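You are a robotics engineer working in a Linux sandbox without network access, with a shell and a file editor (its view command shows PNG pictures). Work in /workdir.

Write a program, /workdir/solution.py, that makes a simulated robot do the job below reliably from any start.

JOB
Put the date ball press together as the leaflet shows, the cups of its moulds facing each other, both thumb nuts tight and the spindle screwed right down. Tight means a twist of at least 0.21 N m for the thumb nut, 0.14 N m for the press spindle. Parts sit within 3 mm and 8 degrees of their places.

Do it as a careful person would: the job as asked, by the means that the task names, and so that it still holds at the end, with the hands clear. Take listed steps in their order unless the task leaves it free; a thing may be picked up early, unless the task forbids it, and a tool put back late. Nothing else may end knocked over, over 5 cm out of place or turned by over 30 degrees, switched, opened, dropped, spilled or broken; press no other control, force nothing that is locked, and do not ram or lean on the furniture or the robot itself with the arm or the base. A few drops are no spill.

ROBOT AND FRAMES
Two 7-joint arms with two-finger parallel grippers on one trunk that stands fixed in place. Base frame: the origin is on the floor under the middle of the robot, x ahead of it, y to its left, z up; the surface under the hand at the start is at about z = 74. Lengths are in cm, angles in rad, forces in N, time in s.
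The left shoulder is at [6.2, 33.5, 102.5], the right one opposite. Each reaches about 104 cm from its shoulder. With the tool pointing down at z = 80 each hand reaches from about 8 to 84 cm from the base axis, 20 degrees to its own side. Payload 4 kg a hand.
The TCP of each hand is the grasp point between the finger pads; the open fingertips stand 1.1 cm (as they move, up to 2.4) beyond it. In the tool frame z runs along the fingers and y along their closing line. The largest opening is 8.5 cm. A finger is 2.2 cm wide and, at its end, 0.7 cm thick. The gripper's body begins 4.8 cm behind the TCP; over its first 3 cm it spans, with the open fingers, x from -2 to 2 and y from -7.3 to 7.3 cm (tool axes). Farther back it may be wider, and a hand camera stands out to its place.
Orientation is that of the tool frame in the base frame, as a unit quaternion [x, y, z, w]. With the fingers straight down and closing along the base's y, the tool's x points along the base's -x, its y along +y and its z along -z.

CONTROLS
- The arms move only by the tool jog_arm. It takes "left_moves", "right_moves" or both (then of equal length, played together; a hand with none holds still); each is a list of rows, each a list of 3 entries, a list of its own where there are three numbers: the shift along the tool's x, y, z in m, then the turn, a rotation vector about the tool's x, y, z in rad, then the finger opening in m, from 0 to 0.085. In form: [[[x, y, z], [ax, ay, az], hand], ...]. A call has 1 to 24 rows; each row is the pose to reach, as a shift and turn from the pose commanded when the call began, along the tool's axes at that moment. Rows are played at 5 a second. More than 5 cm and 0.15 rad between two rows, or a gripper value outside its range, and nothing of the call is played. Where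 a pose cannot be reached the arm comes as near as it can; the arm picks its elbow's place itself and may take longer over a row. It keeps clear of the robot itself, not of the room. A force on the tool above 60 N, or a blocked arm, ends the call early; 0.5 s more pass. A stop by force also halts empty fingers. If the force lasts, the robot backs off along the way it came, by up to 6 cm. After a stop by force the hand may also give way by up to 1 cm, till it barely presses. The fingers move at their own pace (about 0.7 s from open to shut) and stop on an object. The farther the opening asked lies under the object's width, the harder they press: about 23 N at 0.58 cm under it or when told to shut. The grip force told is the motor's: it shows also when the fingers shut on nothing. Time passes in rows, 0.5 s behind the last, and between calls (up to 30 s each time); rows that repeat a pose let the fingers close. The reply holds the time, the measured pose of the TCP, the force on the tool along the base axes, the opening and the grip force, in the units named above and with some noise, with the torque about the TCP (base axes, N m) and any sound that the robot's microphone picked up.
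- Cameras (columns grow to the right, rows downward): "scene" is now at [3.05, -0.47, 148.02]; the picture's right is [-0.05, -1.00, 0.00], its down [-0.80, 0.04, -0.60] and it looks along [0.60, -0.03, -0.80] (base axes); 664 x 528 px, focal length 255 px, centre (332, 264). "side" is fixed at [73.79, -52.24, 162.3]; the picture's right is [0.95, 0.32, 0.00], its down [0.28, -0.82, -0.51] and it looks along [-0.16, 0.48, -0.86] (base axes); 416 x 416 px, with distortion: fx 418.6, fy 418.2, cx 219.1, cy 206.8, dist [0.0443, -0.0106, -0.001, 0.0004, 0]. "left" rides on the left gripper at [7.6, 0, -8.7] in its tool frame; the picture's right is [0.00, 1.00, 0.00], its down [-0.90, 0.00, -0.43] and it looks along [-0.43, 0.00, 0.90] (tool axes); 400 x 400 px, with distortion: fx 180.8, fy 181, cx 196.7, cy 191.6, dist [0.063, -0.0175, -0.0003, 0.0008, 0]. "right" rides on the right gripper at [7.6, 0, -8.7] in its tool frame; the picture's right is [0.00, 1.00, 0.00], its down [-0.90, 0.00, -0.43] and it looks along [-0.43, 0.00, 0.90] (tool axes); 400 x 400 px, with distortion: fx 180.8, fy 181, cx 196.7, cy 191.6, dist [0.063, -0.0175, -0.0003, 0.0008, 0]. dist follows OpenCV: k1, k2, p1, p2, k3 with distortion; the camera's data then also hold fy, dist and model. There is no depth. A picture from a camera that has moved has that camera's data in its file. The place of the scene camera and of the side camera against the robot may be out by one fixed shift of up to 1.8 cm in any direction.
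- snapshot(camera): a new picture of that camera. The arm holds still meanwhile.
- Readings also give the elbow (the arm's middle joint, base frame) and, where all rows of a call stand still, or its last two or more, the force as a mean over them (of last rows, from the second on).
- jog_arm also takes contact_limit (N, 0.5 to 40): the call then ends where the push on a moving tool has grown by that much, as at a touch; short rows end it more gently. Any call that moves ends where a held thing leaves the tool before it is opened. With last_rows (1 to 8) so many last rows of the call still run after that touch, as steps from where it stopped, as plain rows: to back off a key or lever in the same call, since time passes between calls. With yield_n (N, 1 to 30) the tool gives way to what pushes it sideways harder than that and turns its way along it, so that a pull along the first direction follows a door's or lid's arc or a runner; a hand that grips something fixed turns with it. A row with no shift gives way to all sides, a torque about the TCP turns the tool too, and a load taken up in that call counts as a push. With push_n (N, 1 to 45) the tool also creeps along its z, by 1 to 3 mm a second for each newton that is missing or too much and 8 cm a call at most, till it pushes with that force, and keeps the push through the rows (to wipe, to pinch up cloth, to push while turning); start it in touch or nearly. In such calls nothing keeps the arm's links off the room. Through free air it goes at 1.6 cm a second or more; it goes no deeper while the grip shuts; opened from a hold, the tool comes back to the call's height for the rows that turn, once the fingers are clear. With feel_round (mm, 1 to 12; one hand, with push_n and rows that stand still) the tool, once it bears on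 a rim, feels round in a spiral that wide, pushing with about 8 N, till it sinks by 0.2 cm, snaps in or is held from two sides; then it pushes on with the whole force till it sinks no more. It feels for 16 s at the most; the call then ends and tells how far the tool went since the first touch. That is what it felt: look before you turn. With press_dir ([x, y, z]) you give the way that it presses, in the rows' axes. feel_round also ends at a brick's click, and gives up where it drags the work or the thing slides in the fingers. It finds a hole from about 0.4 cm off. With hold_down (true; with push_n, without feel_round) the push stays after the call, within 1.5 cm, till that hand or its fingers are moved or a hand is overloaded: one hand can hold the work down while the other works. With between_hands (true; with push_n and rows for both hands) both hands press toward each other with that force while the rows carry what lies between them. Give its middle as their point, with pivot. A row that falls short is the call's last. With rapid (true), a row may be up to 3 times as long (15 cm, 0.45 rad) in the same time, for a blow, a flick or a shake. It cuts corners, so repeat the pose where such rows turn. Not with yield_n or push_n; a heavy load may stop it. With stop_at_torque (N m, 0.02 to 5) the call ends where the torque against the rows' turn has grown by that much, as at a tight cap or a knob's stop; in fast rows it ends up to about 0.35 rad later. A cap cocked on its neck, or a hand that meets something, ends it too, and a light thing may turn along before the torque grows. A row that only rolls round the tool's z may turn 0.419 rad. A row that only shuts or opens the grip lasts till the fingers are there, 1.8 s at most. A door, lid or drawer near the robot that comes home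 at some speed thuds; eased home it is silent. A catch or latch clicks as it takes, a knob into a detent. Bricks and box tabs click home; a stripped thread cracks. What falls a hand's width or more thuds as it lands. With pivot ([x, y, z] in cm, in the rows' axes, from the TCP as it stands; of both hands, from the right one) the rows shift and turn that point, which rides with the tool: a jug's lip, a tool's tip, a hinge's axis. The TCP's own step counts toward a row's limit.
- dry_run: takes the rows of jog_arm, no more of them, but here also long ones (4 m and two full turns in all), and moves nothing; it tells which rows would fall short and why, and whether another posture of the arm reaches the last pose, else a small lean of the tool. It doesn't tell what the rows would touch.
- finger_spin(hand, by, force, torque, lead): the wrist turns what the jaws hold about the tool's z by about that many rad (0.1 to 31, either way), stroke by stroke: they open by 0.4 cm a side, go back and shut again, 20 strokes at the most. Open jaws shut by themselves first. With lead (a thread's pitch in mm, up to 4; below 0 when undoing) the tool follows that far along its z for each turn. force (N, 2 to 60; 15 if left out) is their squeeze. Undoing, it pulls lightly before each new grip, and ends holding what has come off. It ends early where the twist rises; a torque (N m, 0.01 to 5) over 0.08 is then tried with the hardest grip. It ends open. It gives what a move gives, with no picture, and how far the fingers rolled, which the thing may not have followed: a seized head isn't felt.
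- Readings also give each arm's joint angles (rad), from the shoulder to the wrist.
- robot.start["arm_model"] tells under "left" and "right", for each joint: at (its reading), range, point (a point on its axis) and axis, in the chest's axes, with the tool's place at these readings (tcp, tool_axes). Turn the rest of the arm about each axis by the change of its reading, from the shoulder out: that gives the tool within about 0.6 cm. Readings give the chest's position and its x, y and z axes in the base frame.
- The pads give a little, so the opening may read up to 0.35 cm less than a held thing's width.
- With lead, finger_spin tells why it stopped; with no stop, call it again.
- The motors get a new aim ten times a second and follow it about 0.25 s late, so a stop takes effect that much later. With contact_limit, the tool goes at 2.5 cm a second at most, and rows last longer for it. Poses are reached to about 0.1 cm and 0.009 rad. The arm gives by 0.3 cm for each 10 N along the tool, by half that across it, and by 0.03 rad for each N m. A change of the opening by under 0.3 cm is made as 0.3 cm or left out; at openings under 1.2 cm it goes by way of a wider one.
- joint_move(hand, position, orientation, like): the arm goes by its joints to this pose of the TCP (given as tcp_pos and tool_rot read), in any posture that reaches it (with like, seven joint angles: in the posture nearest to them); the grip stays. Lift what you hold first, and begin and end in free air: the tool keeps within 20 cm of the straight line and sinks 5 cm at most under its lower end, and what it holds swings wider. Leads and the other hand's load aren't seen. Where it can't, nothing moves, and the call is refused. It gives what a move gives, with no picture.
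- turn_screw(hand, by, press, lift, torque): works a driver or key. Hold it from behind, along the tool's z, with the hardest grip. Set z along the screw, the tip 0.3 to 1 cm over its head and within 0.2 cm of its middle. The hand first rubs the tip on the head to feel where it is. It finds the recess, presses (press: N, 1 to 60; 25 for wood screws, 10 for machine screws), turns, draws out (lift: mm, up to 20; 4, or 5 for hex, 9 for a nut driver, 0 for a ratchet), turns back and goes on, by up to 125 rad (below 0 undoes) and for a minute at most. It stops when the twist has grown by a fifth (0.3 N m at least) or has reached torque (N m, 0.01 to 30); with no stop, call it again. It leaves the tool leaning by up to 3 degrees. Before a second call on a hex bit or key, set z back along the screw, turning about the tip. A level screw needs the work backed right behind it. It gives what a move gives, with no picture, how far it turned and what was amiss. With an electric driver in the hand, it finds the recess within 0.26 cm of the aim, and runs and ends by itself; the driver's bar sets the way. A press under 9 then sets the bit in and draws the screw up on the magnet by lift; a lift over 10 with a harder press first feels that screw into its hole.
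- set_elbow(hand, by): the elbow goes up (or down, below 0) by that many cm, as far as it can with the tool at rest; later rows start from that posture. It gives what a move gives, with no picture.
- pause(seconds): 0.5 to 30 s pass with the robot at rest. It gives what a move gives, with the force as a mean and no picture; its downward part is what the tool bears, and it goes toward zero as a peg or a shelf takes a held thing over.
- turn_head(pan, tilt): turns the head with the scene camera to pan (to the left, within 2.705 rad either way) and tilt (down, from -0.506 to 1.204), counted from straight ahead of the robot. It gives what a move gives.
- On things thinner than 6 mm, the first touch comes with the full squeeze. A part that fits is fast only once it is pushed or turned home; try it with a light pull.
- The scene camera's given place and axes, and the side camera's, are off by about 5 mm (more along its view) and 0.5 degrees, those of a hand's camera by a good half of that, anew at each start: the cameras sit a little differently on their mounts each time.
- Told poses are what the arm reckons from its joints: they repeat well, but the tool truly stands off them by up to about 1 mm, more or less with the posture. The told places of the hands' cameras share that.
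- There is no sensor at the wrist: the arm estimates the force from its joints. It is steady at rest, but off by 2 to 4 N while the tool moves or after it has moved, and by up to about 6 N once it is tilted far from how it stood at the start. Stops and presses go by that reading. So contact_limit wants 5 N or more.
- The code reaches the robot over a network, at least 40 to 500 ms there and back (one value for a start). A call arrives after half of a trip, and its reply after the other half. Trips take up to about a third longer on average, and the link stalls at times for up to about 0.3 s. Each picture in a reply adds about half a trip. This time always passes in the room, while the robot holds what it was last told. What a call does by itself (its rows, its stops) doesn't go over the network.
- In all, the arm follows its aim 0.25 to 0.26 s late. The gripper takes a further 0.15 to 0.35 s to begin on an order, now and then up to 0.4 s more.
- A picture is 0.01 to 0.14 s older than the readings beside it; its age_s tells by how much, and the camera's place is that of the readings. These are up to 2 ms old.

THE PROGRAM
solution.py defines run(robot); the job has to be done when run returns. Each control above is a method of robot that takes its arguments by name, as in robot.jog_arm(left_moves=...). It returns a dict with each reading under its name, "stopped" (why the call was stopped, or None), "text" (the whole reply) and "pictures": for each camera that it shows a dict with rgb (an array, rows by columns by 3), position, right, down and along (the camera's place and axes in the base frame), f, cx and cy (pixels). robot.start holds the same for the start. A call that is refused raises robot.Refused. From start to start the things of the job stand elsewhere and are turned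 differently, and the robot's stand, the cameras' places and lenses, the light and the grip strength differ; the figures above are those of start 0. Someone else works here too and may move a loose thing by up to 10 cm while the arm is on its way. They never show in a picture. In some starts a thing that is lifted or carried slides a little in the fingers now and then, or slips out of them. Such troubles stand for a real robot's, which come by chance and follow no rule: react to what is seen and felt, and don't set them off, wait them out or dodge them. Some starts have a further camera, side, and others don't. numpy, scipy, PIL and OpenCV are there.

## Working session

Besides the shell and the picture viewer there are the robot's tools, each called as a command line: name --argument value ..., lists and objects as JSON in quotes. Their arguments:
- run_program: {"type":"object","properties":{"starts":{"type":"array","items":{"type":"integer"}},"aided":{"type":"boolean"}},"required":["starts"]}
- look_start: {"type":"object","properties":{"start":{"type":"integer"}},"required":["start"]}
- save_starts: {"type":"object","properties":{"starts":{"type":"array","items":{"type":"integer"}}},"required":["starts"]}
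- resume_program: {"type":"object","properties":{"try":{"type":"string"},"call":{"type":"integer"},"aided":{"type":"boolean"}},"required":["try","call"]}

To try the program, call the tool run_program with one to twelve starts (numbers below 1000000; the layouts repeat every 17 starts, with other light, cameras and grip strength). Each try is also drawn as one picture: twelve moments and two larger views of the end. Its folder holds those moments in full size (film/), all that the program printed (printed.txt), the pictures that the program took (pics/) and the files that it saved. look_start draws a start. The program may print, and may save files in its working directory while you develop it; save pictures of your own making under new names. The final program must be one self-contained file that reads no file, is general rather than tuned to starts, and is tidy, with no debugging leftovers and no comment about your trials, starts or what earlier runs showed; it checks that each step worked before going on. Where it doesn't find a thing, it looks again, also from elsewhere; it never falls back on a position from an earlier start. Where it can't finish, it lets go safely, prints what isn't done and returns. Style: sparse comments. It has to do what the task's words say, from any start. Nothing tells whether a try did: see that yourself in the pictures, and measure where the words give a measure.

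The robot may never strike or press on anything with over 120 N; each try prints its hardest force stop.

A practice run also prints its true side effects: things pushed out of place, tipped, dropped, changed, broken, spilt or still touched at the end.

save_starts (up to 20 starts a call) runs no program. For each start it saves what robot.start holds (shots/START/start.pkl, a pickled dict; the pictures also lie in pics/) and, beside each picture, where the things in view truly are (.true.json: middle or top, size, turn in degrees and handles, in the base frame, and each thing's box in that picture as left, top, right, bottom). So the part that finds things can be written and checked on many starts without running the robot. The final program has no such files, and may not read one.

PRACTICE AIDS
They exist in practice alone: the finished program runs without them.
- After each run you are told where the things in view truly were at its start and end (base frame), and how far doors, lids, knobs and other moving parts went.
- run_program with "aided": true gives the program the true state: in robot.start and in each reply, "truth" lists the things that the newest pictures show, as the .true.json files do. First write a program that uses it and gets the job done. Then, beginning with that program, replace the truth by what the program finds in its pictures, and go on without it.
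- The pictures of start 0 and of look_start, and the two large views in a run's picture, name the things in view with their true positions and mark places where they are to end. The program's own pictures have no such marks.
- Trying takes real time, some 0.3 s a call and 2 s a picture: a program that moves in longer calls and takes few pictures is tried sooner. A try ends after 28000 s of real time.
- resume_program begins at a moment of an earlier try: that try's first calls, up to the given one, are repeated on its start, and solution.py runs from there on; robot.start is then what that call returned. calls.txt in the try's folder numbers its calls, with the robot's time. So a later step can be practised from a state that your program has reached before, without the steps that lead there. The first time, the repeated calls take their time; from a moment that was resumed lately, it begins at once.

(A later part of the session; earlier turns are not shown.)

View /workdir/tmp/m.png

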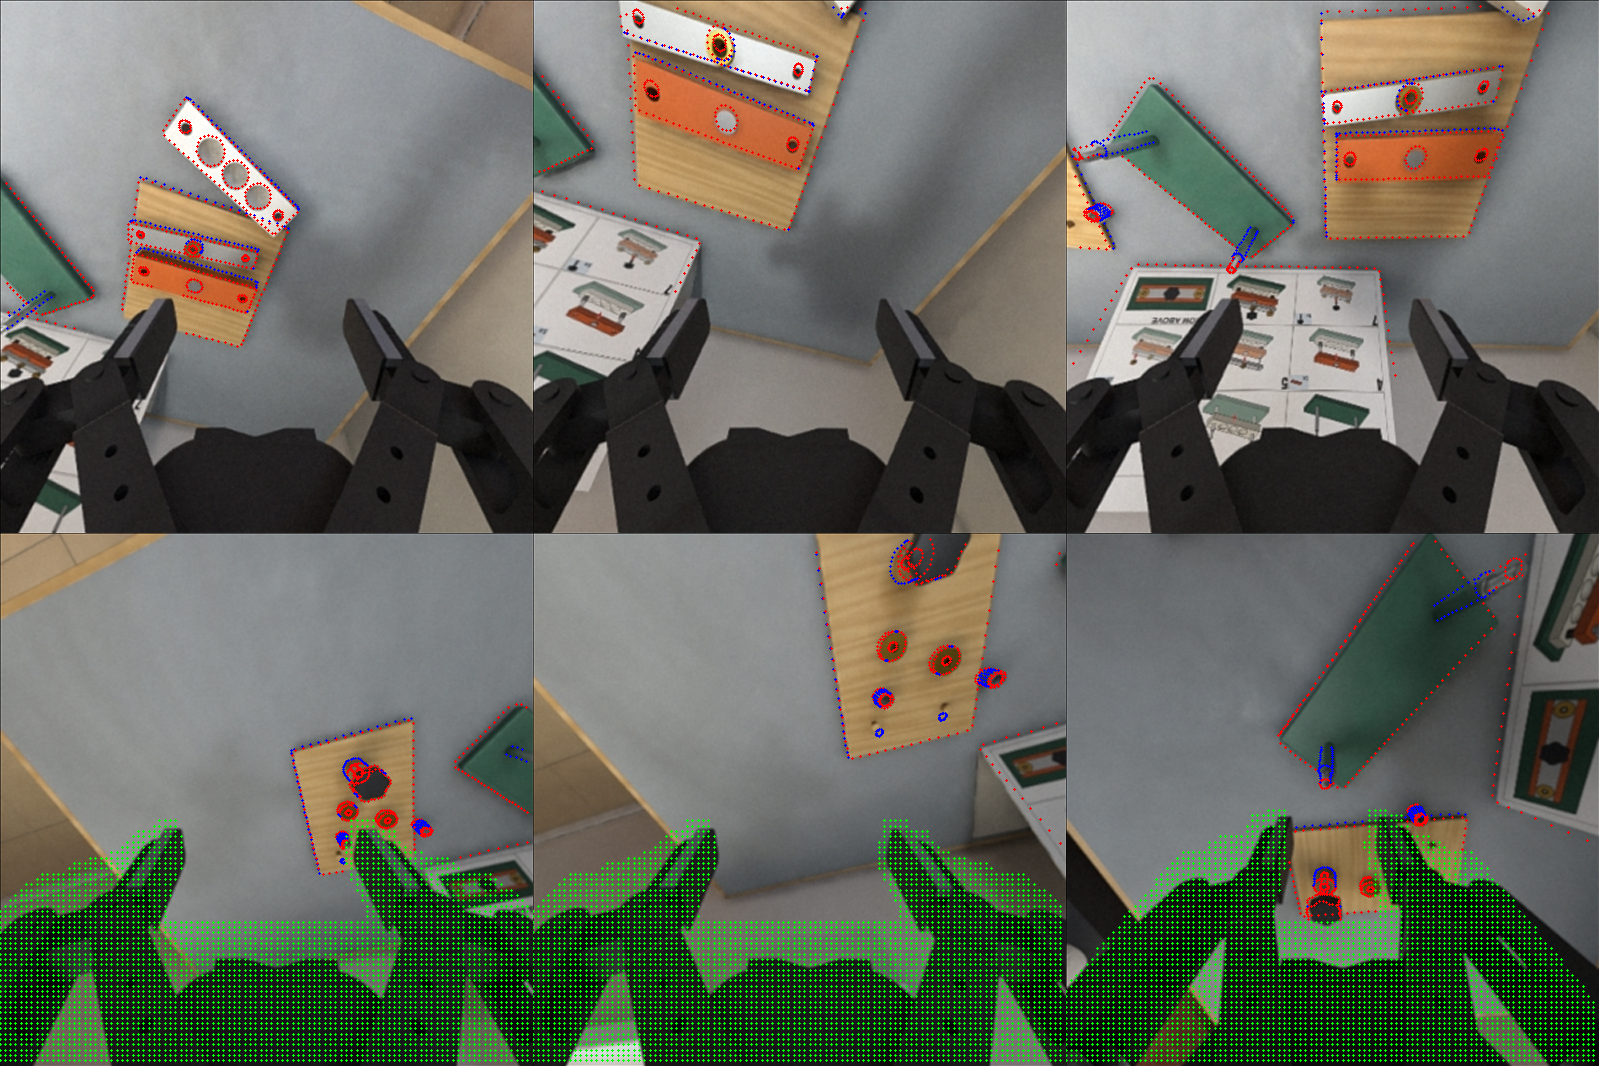

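```bash
cd /workdir; ls; ls dev dev/src; cat dev/src/a_geom.py dev/src/b_shapes.py
```

```text
dev
pics
runs
shots
solution.py
start0
tmp
dev:
base0.py
base1.py
base2.py
cam0.py
data.py
e1.py
e10.py
e11.py
e12.py
e13.py
e14.py
e15.py
e2.py
e3.py
e4.py
e5.py
e6.py
e7.py
e8.py
e9.py
g1.py
kin.py
lib.py
mont.py
src

dev/src:
a_geom.py
b_shapes.py
c_vision.py
"""Assembles the date ball press. Lengths are in cm, in the base frame unless named otherwise."""
from functools import cached_property, lru_cache

import cv2
import numpy as np
from scipy import ndimage
from scipy.spatial.transform import Rotation

X, Y, UP = np.eye(3)
TABLE = 74.0
rad = np.radians


class Trouble(Exception):
    """A step went wrong; it may be tried again."""


# ---------------------------------------------------------------- geometry

def unit(v):
    v = np.asarray(v, float)
    return v / np.maximum(np.linalg.norm(v, axis=-1, keepdims=True), 1e-12)


def turn(w):
    return Rotation.from_rotvec(w).as_matrix()


def turn_between(a, b):
    axis = np.cross(a, b)
    if np.linalg.norm(axis) < 1e-9:
        axis = np.cross(a, X if abs(a[0]) < 0.9 else Y)
    return turn(unit(axis) * angle(a, b))


def ramp(value, zero, one):
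    return np.clip((value - zero) / (one - zero), 0, 1)


def steps(first, last, spacing):
    """The middles of equal pieces of an interval."""
    n = max(1, round(abs(last - first) / spacing))
    return first + (np.arange(n) + 0.5) * (last - first) / n


def grid(*ranges):
    return np.stack(np.meshgrid(*ranges, indexing="ij"), -1).reshape(-1, len(ranges)).astype(float)


def angle(a, b):
    return float(np.arccos(np.clip(unit(a) @ unit(b), -1, 1)))


def heading(yaw):
    return np.array([np.cos(yaw), np.sin(yaw), 0.0])


def pointing_down(yaw, pitch=0.0):
    """Tool axes; the camera looks along the yaw, and a positive pitch raises it."""
    return turn(yaw * UP) @ np.diag([-1.0, 1.0, -1.0]) @ turn(pitch * Y)


class Pose:
    def __init__(self, p=(0, 0, 0), R=np.eye(3)):
        self.p, self.R = np.array(p, float), np.array(R, float)

    def __call__(self, points):
        return np.asarray(points, float) @ self.R.T + self.p

    def __matmul__(self, other):
        return Pose(self(other.p), self.R @ other.R)

    def __add__(self, shift):
        return Pose(self.p + shift, self.R)

    @property
    def inverse(self):
        return Pose(-self.R.T @ self.p, self.R.T)

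    @property
    def axis(self):
        return self.R[:, 2]

    @property
    def yaw(self):
        return float(np.arctan2(self.R[1, 0], self.R[0, 0]))

    @property
    def tilt(self):
        return angle(self.axis, UP)

    def nudged(self, step):
        return Pose(self.p + step[:3], turn(step[3:]) @ self.R)

    def step_to(self, other):
        return np.r_[other.p - self.p, Rotation.from_matrix(other.R @ self.R.T).as_rotvec()]

    def distance(self, other):
        return float(np.linalg.norm(other.p - self.p))


def level(x, y, z, yaw=0.0):
    return Pose([x, y, z], turn(yaw * UP))


# ---------------------------------------------------------------- shapes

# A solid is a row: middle (3), axes (9), half sizes (3), and 1 for a cylinder about its z or 0 for a box.
def solid(middle, size, is_round=False, R=np.eye(3)):
    return np.r_[middle, np.ravel(R), np.asarray(size) / 2, is_round][None]


def moved(solids, pose):
    axes = (pose.R @ solids[:, 3:12].reshape(-1, 3, 3)).reshape(-1, 9)
    return np.c_[pose(solids[:, :3]), axes, solids[:, 12:]]


def grown(solids, by):
    return solids + np.r_[np.zeros(12), by, by, by, 0]


def within(points, solids):
    """The points in the frame of each solid: solids by points by 3."""
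    return (points[None] - solids[:, None, :3]) @ solids[:, 3:12].reshape(-1, 3, 3)


def distances(points, solids):
    """Signed distance from each point to the nearest solid."""
    local, is_round = within(points, solids), solids[:, 15] > 0
    out = np.abs(local) - solids[:, None, 12:15]
    out[is_round, :, 0] = np.hypot(local[is_round, :, 0], local[is_round, :, 1]) - solids[is_round, 12:13]
    out[is_round, :, 1] = -1e3
    return (np.linalg.norm(np.maximum(out, 0), axis=2) + np.minimum(out.max(2), 0)).min(0, initial=1e3)


def hidden(points, eye, solids):
    """Which points lie behind a solid, seen from the eye."""
    start, half, is_round = within(eye[None], solids), solids[:, None, 12:15], solids[:, 15] > 0
    ray = within(points, solids) - start + 1e-9
    near, far = (-np.sign(ray) * half - start) / ray, (np.sign(ray) * half - start) / ray
    near, far = near.max(2), far.min(2)
    s, d = start[is_round, :, :2], ray[is_round, :, :2]
    a, b = (d * d).sum(2), (s * d).sum(2)
    root = np.sqrt(np.maximum(b * b - a * ((s * s).sum(2) - half[is_round, :, 0] ** 2), 0))
    near[is_round] = np.maximum(near[is_round], (-b - root) / a)
    far[is_round] = np.minimum(far[is_round], (-b + root) / a)
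    return (np.maximum(near, 0) < np.minimum(far, 1)).any(0)


COLOURS = GREY, BRASS, ORANGE, GREEN, WOOD, BLACK, SPECK = range(7)


class Shape:
    """Solids, edge points (place, tangent, outward, radius of a rounded edge, weight) and coloured skin points."""

    def __init__(self, spacing=0.5):
        self.spacing = spacing
        self.solids, self.cores = np.zeros((0, 16)), np.zeros((0, 16))
        self.edges, self.skin = np.zeros((0, 11)), np.zeros((0, 4))

    def _edge(self, points, tangents, weight, outward=(0, 0, 0), radius=0.0):
        rows = np.zeros((len(points), 11))
        rows[:, :3], rows[:, 3:6], rows[:, 6:] = points, unit(tangents), [*outward, radius, weight]
        self.edges = np.vstack([self.edges, rows])

    def _body(self, body, skin, colour, shrink=0.06):
        self.solids, self.cores = np.vstack([self.solids, body]), np.vstack([self.cores, grown(body, -shrink)])
        if colour is not None:
            self.skin = np.vstack([self.skin, np.c_[skin, np.full(len(skin), colour)]])
        return self

    def line(self, a, b, weight=1.0, outward=(0, 0, 0), radius=0.0):
        a, b = np.array(a, float), np.array(b, float)
        along = steps(0, 1, self.spacing / np.linalg.norm(b - a))
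        for r in {radius, -radius}:
            self._edge(a + along[:, None] * (b - a), b - a, weight, outward, r)
        return self

    def ring(self, x, z, diameter, weight=1.0, y=0.0, lobes=0.0):
        t = steps(0, 2 * np.pi, min(2 * min(self.spacing, 0.5) / diameter, 0.4))
        r = diameter / 2 + lobes * (np.cos(6 * t) - 1)
        points = np.c_[x + r * np.cos(t), y + r * np.sin(t), np.full(len(t), z)]
        self._edge(points, np.roll(points, -1, 0) - np.roll(points, 1, 0), weight)
        return self

    def box(self, length, width, low, high, colour, rounding=0.0, under=0.3):
        middle, size, skin = np.array([0, 0, (low + high) / 2]), np.array([length, width, high - low]), []
        for k, axis in enumerate(np.eye(3)):
            for corner in grid(*[[0] if i == k else [-1, 1] for i in range(3)]):
                ends = [middle + (corner + end * axis) * (size / 2 - rounding) for end in (-1, 1)]
                self.line(*ends, 1.0 if corner[2] > 0 else under, unit(corner) * (rounding > 0), rounding)
            skin.append(middle + grid(*[[-s / 2, s / 2] if i == k else steps(-s / 2, s / 2, 2.5 * self.spacing)
                                        for i, s in enumerate(size)]))
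        return self._body(solid(middle, size), np.vstack(skin), colour, 0.06 + rounding / 3)

    def cylinder(self, x, low, high, diameter, colour, top=1.0, side=1.0, bottom=1.0, y=0.0, lobes=0.0):
        r = diameter / 2 - lobes
        self.ring(x, high, diameter, top, y, lobes).ring(x, low, diameter, bottom, y, lobes)
        self.line([x, y, low], [x, y, high], side, radius=r)
        t, z = grid(steps(0, 2 * np.pi, 0.8), np.r_[low, steps(low, high, 1.2), high]).T
        reach = np.where((z == low) | (z == high), 0.68 * r, r - lobes)
        body = solid([x, y, (low + high) / 2], [2 * r, 2 * r, high - low], True)
        return self._body(body, np.c_[x + reach * np.cos(t), y + reach * np.sin(t), z], colour, 0.06 + lobes)

    def add(self, other, pose):
        e = other.edges
        edges = np.c_[pose(e[:, :3]), e[:, 3:6] @ pose.R.T, e[:, 6:9] @ pose.R.T, e[:, 9:]]
        self.edges = np.vstack([self.edges, edges])
        self.skin = np.vstack([self.skin, np.c_[pose(other.skin[:, :3]), other.skin[:, 3]]])
        self.solids = np.vstack([self.solids, moved(other.solids, pose)])
        self.cores = np.vstack([self.cores, moved(other.cores, pose)])
        return self

    def depth(self, R):
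        """How far the shape reaches below its origin when turned by R."""
        return float(-(self.edges[:, :3] @ R[2]).min())


POST, STUD_TOP, SHOULDER, PLATE = 7.8, 12.3, 9.8, 1.8


def base_shape():
    shape = Shape(0.7).box(22, 10, 0, PLATE, GREEN, rounding=0.3, under=1.0)
    for x in (-POST, POST):
        shape.cylinder(x, PLATE, SHOULDER, 1.2, None, top=0.3, side=0.2, bottom=0.0)
        shape.cylinder(x, SHOULDER, STUD_TOP, 0.8, None, top=0.6, side=0.6, bottom=0.0)
    return shape


def plate_shape(width, thickness, hole, colour, cups=0):
    """A mould or the bar; cups is the side (1 top, -1 underside) that has them."""
    shape = Shape(0.7).box(18.8, width, -thickness / 2, thickness / 2, colour)
    for x, side in grid([-POST, POST], [-1, 1]):
        shape.ring(x, side * thickness / 2, hole)
    for x in (-4, 0, 4) if cups else ():
        shape.ring(x, cups * thickness / 2, 3.4)
    return shape


def spring_shape():
    shape = Shape(0.35).cylinder(0, -1.2, 1.2, 1.8, SPECK, side=0.7)
    for z in (-0.65, -0.22, 0.22, 0.65):
        shape.ring(0, z, 1.8, 0.4)
    return shape.ring(0, 1.2, 1.3).ring(0, -1.2, 1.3)


def nut_shape():
    shape = Shape(0.35).cylinder(0, -0.5, 0.5, 2.8, BRASS, side=0.7, bottom=0.7)
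    return shape.cylinder(0, -1.0, -0.5, 1.6, BRASS, top=0.2).ring(0, 0.5, 0.85, 0.7).ring(0, -1.0, 0.85, 0.7)


def spindle_shape():
    shape = Shape(0.45).cylinder(0, -0.7, 0.7, 4.6, BLACK, top=0.8, side=0.5, bottom=0.8, lobes=0.16)
    shape.cylinder(0, -1.3, -0.7, 1.9, BLACK, top=0.0, side=0.5, bottom=0.5)
    return shape.cylinder(0, -5.9, -1.3, 1.0, GREY, top=0.0, side=1.5)


def peg_board_shape():
    shape = Shape(1.2).box(25, 17, 0, 1, WOOD).add(HOLDER, level(-7.5, 0, 0))
    for y in (-4, 4):
        shape.cylinder(9, 1, 2.2, 0.9, None, top=0.3, side=0.0, bottom=0.0, y=y)
    return shape


def leaflet_shape():
    sheet = Shape(1.5).box(28.2, 42, -0.4, 0, GREY, under=0.0)
    return Shape().add(sheet, Pose([4.82, 0, 13.25], turn(-rad(70) * Y)))


HOLDER = Shape(0.35).cylinder(0, 1, 3.2, 3.1, WOOD, top=0.7, side=0.3, bottom=0.2).ring(0, 3.2, 1.2, 2.0)
SHAPES = {
    "leaflet": leaflet_shape(),
    "mould board": Shape(1.2).box(25, 22, 0, 1, WOOD),
    "peg board": peg_board_shape(),
    "base": base_shape(),
    "lower mould": plate_shape(5, 2.2, 1.33, GREY, cups=1),
    "upper mould": plate_shape(5, 2.2, 1.33, ORANGE, cups=-1).cylinder(0, 1.1, 1.4, 2.4, GREY, side=0, bottom=0),
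    "bar": plate_shape(3, 1.2, 0.9, GREY).cylinder(0, 0.6, 1.6, 2.4, BRASS, side=0.5, bottom=0.3).ring(0, 1.6, 1.15, 0.5),
    "spindle": spindle_shape(),
    "nut": nut_shape(),
    "spring": spring_shape(),
}


def tip_length(gap):
    return -3.25 + np.sqrt(5.7 ** 2 - (gap / 2 - 0.52) ** 2)


@lru_cache(maxsize=64)
def hand_solids(gap):
    """Fingers, palm, camera and wrist in the tool frame."""
    inner, tip = gap / 2, tip_length(gap)
    rows = []
    for side in (-1, 1):
        for depth, y0, y1, z0, z1 in ((2.2, inner, inner + 0.75, tip - 0.8, tip),
                                      (2.2, inner, inner + 1.3, tip - 3.8, tip - 0.8),
                                      (2.8, inner + 0.3, inner + 2.2, tip - 5.0, tip - 3.0),
                                      (2.8, inner + 1.0, inner + 3.0, tip - 9.0, tip - 3.7)):
            rows.append(solid([0, side * (y0 + y1) / 2, (z0 + z1) / 2], [depth, y1 - y0, z1 - z0]))
        a, b = np.array([0, side * 1.3, -7.0]), np.array([0, side * (inner + 0.7), tip - 3.9])
        rows.append(solid((a + b) / 2, [3.9, 1.3, np.linalg.norm(b - a) + 1.0], R=turn_between(UP, b - a)))
    rows += [solid([0, 0, -7.3], [4, 8.6, 5]),
             solid([0, 0, -12.5], [7.6, 7.6, 9], True),
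             solid([-4.5, 0, -10.15], [2.2, 3.5, 4.5]),
             solid([3, 0, -15], [9, 9, 4]),
             solid([0, 0, -27], [9.4, 9.4, 20], True),
             solid([7.97, 0, -9.9], [2.3, 2.3, 3.1], R=turn(-0.46 * Y))]
    return np.vstack(rows)


def corners(solids):
    box = grid([-1, 0, 1], [-1, 0, 1], [-1, 1])
    disc = np.c_[unit(box[:, :2]), box[:, 2]]
    local = np.where(solids[:, 15, None, None] > 0, disc, box) * solids[:, None, 12:15]
    return (local @ solids[:, 3:12].reshape(-1, 3, 3).transpose(0, 2, 1) + solids[:, None, :3]).reshape(-1, 3)
```

```bash
cd /workdir; cat dev/src/c_vision.py; cat dev/kin.py; cat dev/lib.py dev/data.py
```

```text
# ---------------------------------------------------------------- vision

class Camera:
    """A hand camera; its mount is the correction to the told pose."""

    def __init__(self):
        self.mount = Pose()


class View:
    """One picture of a hand camera, with the pose of the hand that took it."""

    def __init__(self, picture, camera, tool, gap):
        self.rgb, self.camera, self.tool = np.asarray(picture["rgb"], np.uint8), camera, tool
        axes = np.array([picture["right"], picture["down"], picture["along"]], float).T
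        self.told = Pose(picture["position"], Rotation.from_matrix(axes).as_matrix())
        self.focal = np.array([picture["f"], picture.get("fy", picture["f"])], float)
        self.centre = np.array([picture["cx"], picture["cy"]], float)
        self.distortion = np.array(picture.get("dist", np.zeros(5)), float)
        self.size = np.array(self.rgb.shape[1::-1])
        self.hand = moved(grown(hand_solids(round(gap, 1))[:12], 0.15), tool)

    @property
    def eye(self):
        return self.told @ self.camera.mount

    def project(self, points):
        local = self.eye.inverse(points)
        depth = np.maximum(local[..., 2], 0.55 * np.hypot(local[..., 0], local[..., 1]) + 1e-6)
        x, y = local[..., 0] / depth, local[..., 1] / depth
        k1, k2, p1, p2, k3 = self.distortion
        r = x * x + y * y
        gain = 1 + r * (k1 + r * (k2 + r * k3))
        bent = [x * gain + 2 * p1 * x * y + p2 * (r + 2 * x * x), y * gain + p1 * (r + 2 * y * y) + 2 * p2 * x * y]
        return np.stack(bent, -1) * self.focal + self.centre

    def slopes(self, points):
        """Pixels per cm of motion: points by 2 by 3."""
        return (self.project(points[:, None] + 0.01 * np.eye(3)) - self.project(points)[:, None]).transpose(0, 2, 1) * 100

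    def scale(self, point):
        return self.focal[0] / max(self.eye.inverse(point)[2], 5.0)

    def shows(self, points, cover):
        uv = self.project(points)
        seen = ((uv > 4) & (uv < self.size - 5)).all(1)
        seen[seen] = ~hidden(points[seen], self.eye.p, np.vstack([cover, self.hand]))
        return seen

    @cached_property
    def smooth(self):
        return cv2.GaussianBlur(self.rgb.astype(np.float32), (0, 0), 0.7)

    @cached_property
    def tones(self):
        """Log brightness and two log colour ratios, all against the grey of the table."""
        red, green, blue = np.log(self.smooth + 4).transpose(2, 0, 1)
        tones = np.dstack([(red + green + blue) / 3, red - green, green - blue])
        grey = (np.hypot(tones[..., 1], tones[..., 2]) < 0.25) & (tones[..., 0] > 4.1)
        return tones - (np.median(tones[grey], axis=0) if grey.mean() > 0.05 else np.float32([4.9, 0, 0]))

    @cached_property
    def colours(self):
        light, red, yellow = self.tones.transpose(2, 0, 1)
        grey = ramp(np.hypot(red, yellow), 0.36, 0.2)
        coded = np.clip(self.tones * 60 + 128, 0, 255).astype(np.uint8)
        window = int(4.5 * self.focal[0] / (self.eye.p[2] - TABLE)) | 1
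        odd = np.linalg.norm((coded - cv2.medianBlur(coded, window).astype(np.float32)) * [1, 2, 2], axis=2) / 60
        maps = [grey,
                ramp(yellow - red, 0.28, 0.5) * ramp(red, -0.1, 0.05),
                ramp(red, 0.32, 0.48) * ramp(yellow - red, 0.45, 0.25),
                ramp(red, -0.06, -0.18),
                ramp(np.abs(red - 0.23), 0.16, 0.08) * ramp(np.abs(yellow - 0.42), 0.27, 0.15),
                grey * ramp(light, -0.25, -0.65),
                ramp(np.hypot(red, yellow), 0.45, 0.33) * ramp(cv2.GaussianBlur(odd, (0, 0), window / 15), 0.03, 0.16)]
        return (np.array(maps) * 255).astype(np.uint8)

    @cached_property
    def edge_field(self):
        return cv2.GaussianBlur(edge_directions(self.tones), (0, 0), 1.2)

    def outline(self, shape, pose, cover):
        """The visible edge points of a shape, their pixels, their normals in the picture and their weights."""
        edges = shape.edges[shape.edges[:, 10] > 0]
        points, tangents, outward = pose(edges[:, :3]), edges[:, 3:6] @ pose.R.T, edges[:, 6:9] @ pose.R.T
        limb = unit(np.cross(tangents, points - self.eye.p)) * np.sign(edges[:, 9:10])
        points = points + limb * np.abs(edges[:, 9:10])
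        keep = (limb * outward).sum(1) >= 0.7 * np.linalg.norm(outward, axis=1)
        keep[keep] = self.shows(points[keep], np.vstack([moved(shape.cores, pose), cover]))
        points, uv = points[keep], self.project(points[keep])
        along = (self.project(points + 0.05 * tangents[keep]) - uv) / 0.05
        weights = edges[keep, 10] * np.minimum(np.linalg.norm(along, axis=1) / self.scale(pose.p), 1)
        return points, uv, unit(along[:, ::-1] * [1, -1]), weights

    def patches(self, shape, pose, cover):
        """The pixels and colours of the visible skin points of a shape."""
        points = pose(shape.skin[:, :3])
        keep = self.shows(points, np.vstack([moved(shape.cores, pose), cover]))
        return self.project(points[keep]), shape.skin[keep, 3].astype(int)

    def seek(self, uv, normals, reach):
        """Offset along each normal to the likeliest edge within reach (pixels), and how clear that edge is."""
        offsets = np.arange(-np.ceil(reach) - 1.5, np.ceil(reach) + 1.6, 0.5)
        across, along = normals[:, None, None], (normals[:, ::-1] * [1, -1])[:, None, None]
        at = uv[:, None, None] + offsets[:, None] * across + np.array([-1.0, 0, 1])[:, None, None] * along
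        strips = sample(self.smooth, at.reshape(len(uv), -1, 2)).reshape(len(uv), 3, -1, 3).mean(1)
        change = strips[:, 2:] - strips[:, :-2]
        change = np.linalg.norm(2 * change - change.mean(2, keepdims=True), axis=2) / np.sqrt(3)
        inner, offsets = change[:, 1:-1], offsets[2:-2]
        contrast = inner / (strips[:, 2:-2].mean(2) + 25)
        peaks = (inner >= change[:, :-2]) & (inner > change[:, 2:])
        best = (peaks * np.sqrt(np.minimum(contrast, 0.15)) * np.exp(-(offsets / reach) ** 2)).argmax(1)
        rows = np.arange(len(uv))
        before, top, after = (change[rows, best + k] for k in range(3))
        fraction = np.clip((before - after) / np.minimum(2 * (before - 2 * top + after), -1e-6), -1, 1)
        return offsets[best] + fraction / 2, peaks[rows, best] * ramp(contrast[rows, best], 0.012, 0.05)

    def pixel_index(self, uv):
        u, v = np.clip(np.rint(uv), 0, self.size - 1).astype(int).transpose(-1, *range(uv.ndim - 1))
        return v, u


def sample(image, uv):
    return cv2.remap(image, uv.astype(np.float32), None, cv2.INTER_LINEAR, borderMode=cv2.BORDER_REPLICATE)


def doubled(normals):
    return np.c_[normals[:, 0] ** 2 - normals[:, 1] ** 2, 2 * normals[:, 0] * normals[:, 1]]


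def edge_directions(tones):
    """Edge direction as a doubled angle, so that both polarities agree; its length saturates with contrast."""
    gx, gy = (cv2.Sobel(tones, cv2.CV_32F, *order) / 8 for order in ((1, 0), (0, 1)))
    field = np.dstack([(gx * gx - gy * gy).sum(2), 2 * (gx * gy).sum(2)])
    strength = np.sqrt((gx * gx + gy * gy).sum(2, keepdims=True))
    return field / (strength ** 2 + 1e-9) * strength / (strength + 0.06)


NOTHING = np.zeros((0, 16))
FREE = np.array([3, 3, 3, 0.6, 0.6, 0.6])
LEVEL = np.array([3, 3, 0.1, 0.002, 0.002, 0.6])


def edge_equations(view, shape, pose, cover, reach):
    """Points, gradients, residuals and weights that pull a shape's outline onto the picture's edges."""
    points, uv, normals, weights = view.outline(shape, pose, cover)
    if not len(points):
        return points, points, weights, weights
    pixels = max(reach * view.scale(pose.p), 1.5)
    offsets, clear = view.seek(uv, normals, pixels)
    gradients = (normals[:, :, None] * view.slopes(points)).sum(1)
    return points, gradients, offsets, weights * clear / (1 + (2.5 * offsets / pixels) ** 2)


def refine(shape, pose, views, cover=NOTHING, spread=FREE, reaches=(0.6, 0.45, 0.3, 0.3, 0.2, 0.2), prior=None):
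    """Fits a shape's edges to the views; spread tells how far the pose may be from the prior."""
    prior = prior or pose
    for reach in reaches:
        H, b = np.diag(spread ** -2.0), pose.step_to(prior) / spread ** 2
        for view in views:
            points, gradients, offsets, weights = edge_equations(view, shape, pose, cover, reach)
            J = np.c_[gradients, np.cross(points - pose.p, gradients)]
            H, b = H + J.T @ (J * weights[:, None]), b + J.T @ (weights * offsets)
        pose = pose.nudged(np.linalg.solve(H, b))
    return pose


def agreement(shape, pose, views, cover=NOTHING):
    """From 0 to 1, how well edges and colours bear a pose out."""
    edges, total, colours = 0.0, 0.0, []
    for view in views:
        _, uv, normals, weights = view.outline(shape, pose, cover)
        if len(uv):
            offsets, clear = view.seek(uv, normals, 2.0)
            aligned = ramp((view.edge_field[view.pixel_index(uv)] * doubled(normals)).sum(1), -0.05, 0.1)
            edges += weights @ (clear * aligned * np.exp(-(offsets / 1.3) ** 2))
            total += weights.sum()
        uv, kinds = view.patches(shape, pose, cover)
        colours += list(view.colours[(kinds, *view.pixel_index(uv))] / 255)
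    return edges / max(total, 12) * float(ramp(np.mean(colours), 0.1, 0.8)) if colours else 0.0


def sweep(shape, pose, shifts, views, cover):
    """The best of many shifts of a pose, with a rough score."""
    edges, colours, total, count = np.zeros(len(shifts)), np.zeros(len(shifts)), 1e-6, 1e-6
    for view in views:
        moves = (view.project(pose.p + shifts) - view.project(pose.p))[:, None]
        _, uv, normals, weights = view.outline(shape, pose, cover)
        edges += (view.edge_field[view.pixel_index(uv + moves)] * doubled(normals)).sum(2) @ weights
        uv, kinds = view.patches(shape, pose, cover)
        colours += view.colours[(kinds, *view.pixel_index(uv + moves))].sum(1) / 255
        total, count = total + weights.sum(), count + len(uv)
    scores = edges / max(total, 12) * colours / count
    return scores.max(), pose + shifts[scores.argmax()]


def settle(shape, guesses, shifts, views, cover=NOTHING, spread=FREE, tried=5):
    """Searches round each guess and refines the most promising; gives (agreement, pose) pairs, best first."""
    rough = sorted((sweep(shape, guess, shifts, views, cover) for guess in guesses), key=lambda r: -r[0])
    poses = [refine(shape, pose, views, cover, spread) for _, pose in rough[:tried]]
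    return sorted(((agreement(shape, pose, views, cover), pose) for pose in poses), key=lambda r: -r[0])


def calibrate(shape, pose, views, cover, spread):
    """Fits the mount of the views' camera together with the pose of the shape that they show."""
    camera, prior = views[0].camera, pose
    spread = np.r_[spread, 0.15, 0.15, 0.15, 0.003, 0.003, 0.003]
    for reach in (0.8, 0.8, 0.6, 0.5, 0.4, 0.3, 0.2, 0.2, 0.15, 0.15):
        H, b = np.diag(spread ** -2.0), np.r_[pose.step_to(prior), camera.mount.step_to(Pose())] / spread ** 2
        for view in views:
            points, gradients, offsets, weights = edge_equations(view, shape, pose, cover, reach)
            J = np.c_[gradients, np.cross(points - pose.p, gradients),
                      -gradients @ view.told.R, -np.cross(points - view.eye.p, gradients) @ view.told.R]
            H, b = H + J.T @ (J * weights[:, None]) / 4, b + J.T @ (weights * offsets) / 4
        step = np.linalg.solve(H, b)
        pose, camera.mount = pose.nudged(step[:6]), camera.mount.nudged(step[6:])
    return pose
def flipped(q, first):
    """The same arm pose with three successive joints in their other solution."""
    q = np.array(q)
    q[first:first + 3] = q[first] + np.pi, -q[first + 1], q[first + 2] + np.pi
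    return q


class Chain:
    """Kinematics of one arm."""

    def __init__(self, model, chest):
        self.zero = np.array(model["at"])
        self.low, self.high = np.array(model["range"]).T
        self.points = chest(model["point"])
        self.axes = unit(np.array(model["axis"]) @ chest.R.T)
        self.tool = chest @ Pose(model["tcp"], Rotation.from_matrix(np.array(model["tool_axes"]).T).as_matrix())
        self.shoulder = self.points[1]
        self.hand_length = np.linalg.norm(self.points[5] - self.tool.p)
        self.span = np.linalg.norm(self.points[3] - self.shoulder) + np.linalg.norm(self.points[5] - self.points[3])

    def forward(self, q):
        """The tool's pose and the joints' points and axes."""
        turns = turn(self.axes * (q - self.zero)[:, None])
        R, p, points, axes = np.eye(3), np.zeros(3), [], []
        for point, axis, M in zip(self.points, self.axes, turns):
            points.append(R @ point + p)
            axes.append(R @ axis)
            R = R @ M
            p = points[-1] - R @ point
        return Pose(p, R) @ self.tool, np.array(points), np.array(axes)

    def solve(self, pose, q, free=(0, 1, 2, 3, 4, 5, 6)):
        q, free, weight = np.array(q, float), list(free), np.array([1, 1, 1, 30, 30, 30]) / 30
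        for _ in range(40):
            tool, points, axes = self.forward(q)
            error = tool.step_to(pose) * weight
            if np.abs(error).max() < 1e-3:
                return q
            J = (np.c_[np.cross(axes, tool.p - points), axes] * weight).T[:, free]
            step = J.T @ np.linalg.solve(J @ J.T + 1e-4 * np.eye(6), error)
            q[free] += step / max(1.0, np.abs(step).max() / 0.5)
        return None

    def margin(self, q):
        return float(np.minimum(q - self.low, self.high - q).min())

    def in_reach(self, pose):
        return 27 < np.linalg.norm(pose.p - pose.axis * self.hand_length - self.shoulder) < self.span - 0.9

    def follow(self, q, poses):
        """The least room that the joints keep while the tool goes straight through the poses."""
        room, at = self.margin(q), self.forward(q)[0]
        for pose in poses:
            step = at.step_to(pose)
            n = int(max(np.linalg.norm(step[:3]) / 6, np.linalg.norm(step[3:]) / 0.4)) + 1
            for i in range(1, n + 1):
                q = self.solve(at.nudged(step * i / n), q)
                if q is None:
                    return -1.0
                room = min(room, self.margin(q))
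            at = pose
        return room

    def postures(self, poses, near):
        """Joint angles with the elbow up for the first pose from which the others can be reached, best first."""
        if not all(map(self.in_reach, poses)):
            return []
        wrist = poses[0].p - poses[0].axis * self.hand_length - self.shoulder
        swing = np.arctan2(wrist[1], wrist[0]) * self.axes[0, 2]
        found = []
        for swivel in (-0.6, -1.1, -0.1):
            q = self.solve(poses[0], [swing + 0.3, 0.7, swivel, 1.4, 0.4, 1.0, near[6]], (0, 1, 3, 4, 5, 6))
            if q is None or q[1] < 0:
                continue
            variants = [q, flipped(q, 4)]
            if near[1] < 0:
                variants += [flipped(v, 0) for v in variants]
            for v in variants:
                v = (v + np.pi) % (2 * np.pi) - np.pi
                room = self.follow(v, poses[1:]) if self.margin(v) > 0.1 and abs(v[4]) < 2.3 else 0.0
                if room > 0.1:
                    merit = min(room, 0.35) * 8 - abs(swivel + 0.6) - 0.2 * np.abs(v - near).sum() - 5 * (v[1] < 0)
                    found.append((merit, room, v))
            if near[1] > 0 and any(f[1] > 0.35 for f in found):
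                break
        return [f[2] for f in sorted(found, key=lambda f: -f[0])]
import glob,sys,time
exec(''.join(open(f).read() for f in sorted(glob.glob('/workdir/dev/src/[a-d]_*.py'))))
from data import *
np.set_printoptions(precision=2,suppress=True,linewidth=160)
KIND={'press base':'base','lower mould':'lower mould','upper mould':'upper mould','bridge bar':'bar','coil spring':'spring','thumb nut':'nut','press spindle':'spindle','peg board':'peg board','mould board':'mould board','leaflet':'leaflet'}
CENTRE={'base':[0,0,6.15],'upper mould':[0,0,.15],'bar':[0,0,.5],'nut':[0,0,-.25],'spindle':[0,0,-2.6],'peg board':[0,0,1.6],'mould board':[0,0,.5],'leaflet':[9.65,0,13.25]}
def centre(kind,pose): return pose(CENTRE.get(kind,[0,0,0]))
def flat_pose(o):
    k=KIND[o['name']]; yaw=rad(o['yaw'])
    if k in('peg board','mould board','leaflet'): yaw=(yaw+np.pi)%np.pi-np.pi/2
    P=level(0,0,0,yaw); P.p=np.array(o['centre'])-P(CENTRE.get(k,[0,0,0])); return P
def views_of(data):
    cams={'left':Camera(),'right':Camera()}
    for d in data:
        s=d['side']; r=d['read']
        d['view']=View(d['pic'],cams[s],Pose(r[s+'_tcp_pos'],Rotation.from_quat(r[s+'_tool_rot']).as_matrix()),r[s+'_finger_gap'])
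    return cams
def draw(view,items,cover=NOTHING,at=None,r=60,size=400,text=''):
    if at is None: c=(view.size-1)/2; r=200
    else: c=view.project(np.array(at,float))
    k=size/(2*r); M=np.float32([[k,0,size/2-k*c[0]],[0,k,size/2-k*c[1]]])
    im=cv2.warpAffine(view.rgb,M,(size,size),flags=cv2.INTER_CUBIC)
    for shape,pose in items:
        _,uv,n,w=view.outline(shape,pose,cover)
        for p,ww in zip(uv,w):
            q=M@np.r_[p,1]; cv2.circle(im,(int(round(q[0])),int(round(q[1]))),1,(255,0,0) if ww>.45 else (0,0,255),-1)
    cv2.putText(im,text,(3,13),0,.45,(255,255,0),1); return im
import pickle,glob,cv2,numpy as np
RUNS={int(f.split('start')[1].split('/')[0]):f for f in sorted(glob.glob('/workdir/runs/02[012]_start*/data.pkl'))}
def load(s):
    D=pickle.load(open(RUNS[s],'rb'))
    for d in D['data']: d['pic']['rgb']=cv2.imdecode(d['pic']['rgb'],1)
    return D['data']
def things(data,upto='pulled'):
    out=[]
    for d in data:
        if d['tag']==upto: break
        for o in d['truth']:
            if not any(x['name']==o['name'] and np.linalg.norm(np.subtract(x['centre'],o['centre']))<1 for x in out): out.append(o)
    return out
def sheet(ims,cols,out='/workdir/tmp/m.png'):
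    h=max(i.shape[0] for i in ims);w=max(i.shape[1] for i in ims)
    W=np.zeros((h*((len(ims)+cols-1)//cols),w*cols,3),np.uint8)
    for k,i in enumerate(ims): W[k//cols*h:k//cols*h+i.shape[0],k%cols*w:k%cols*w+i.shape[1]]=i
    cv2.imwrite(out,W[...,::-1])
```

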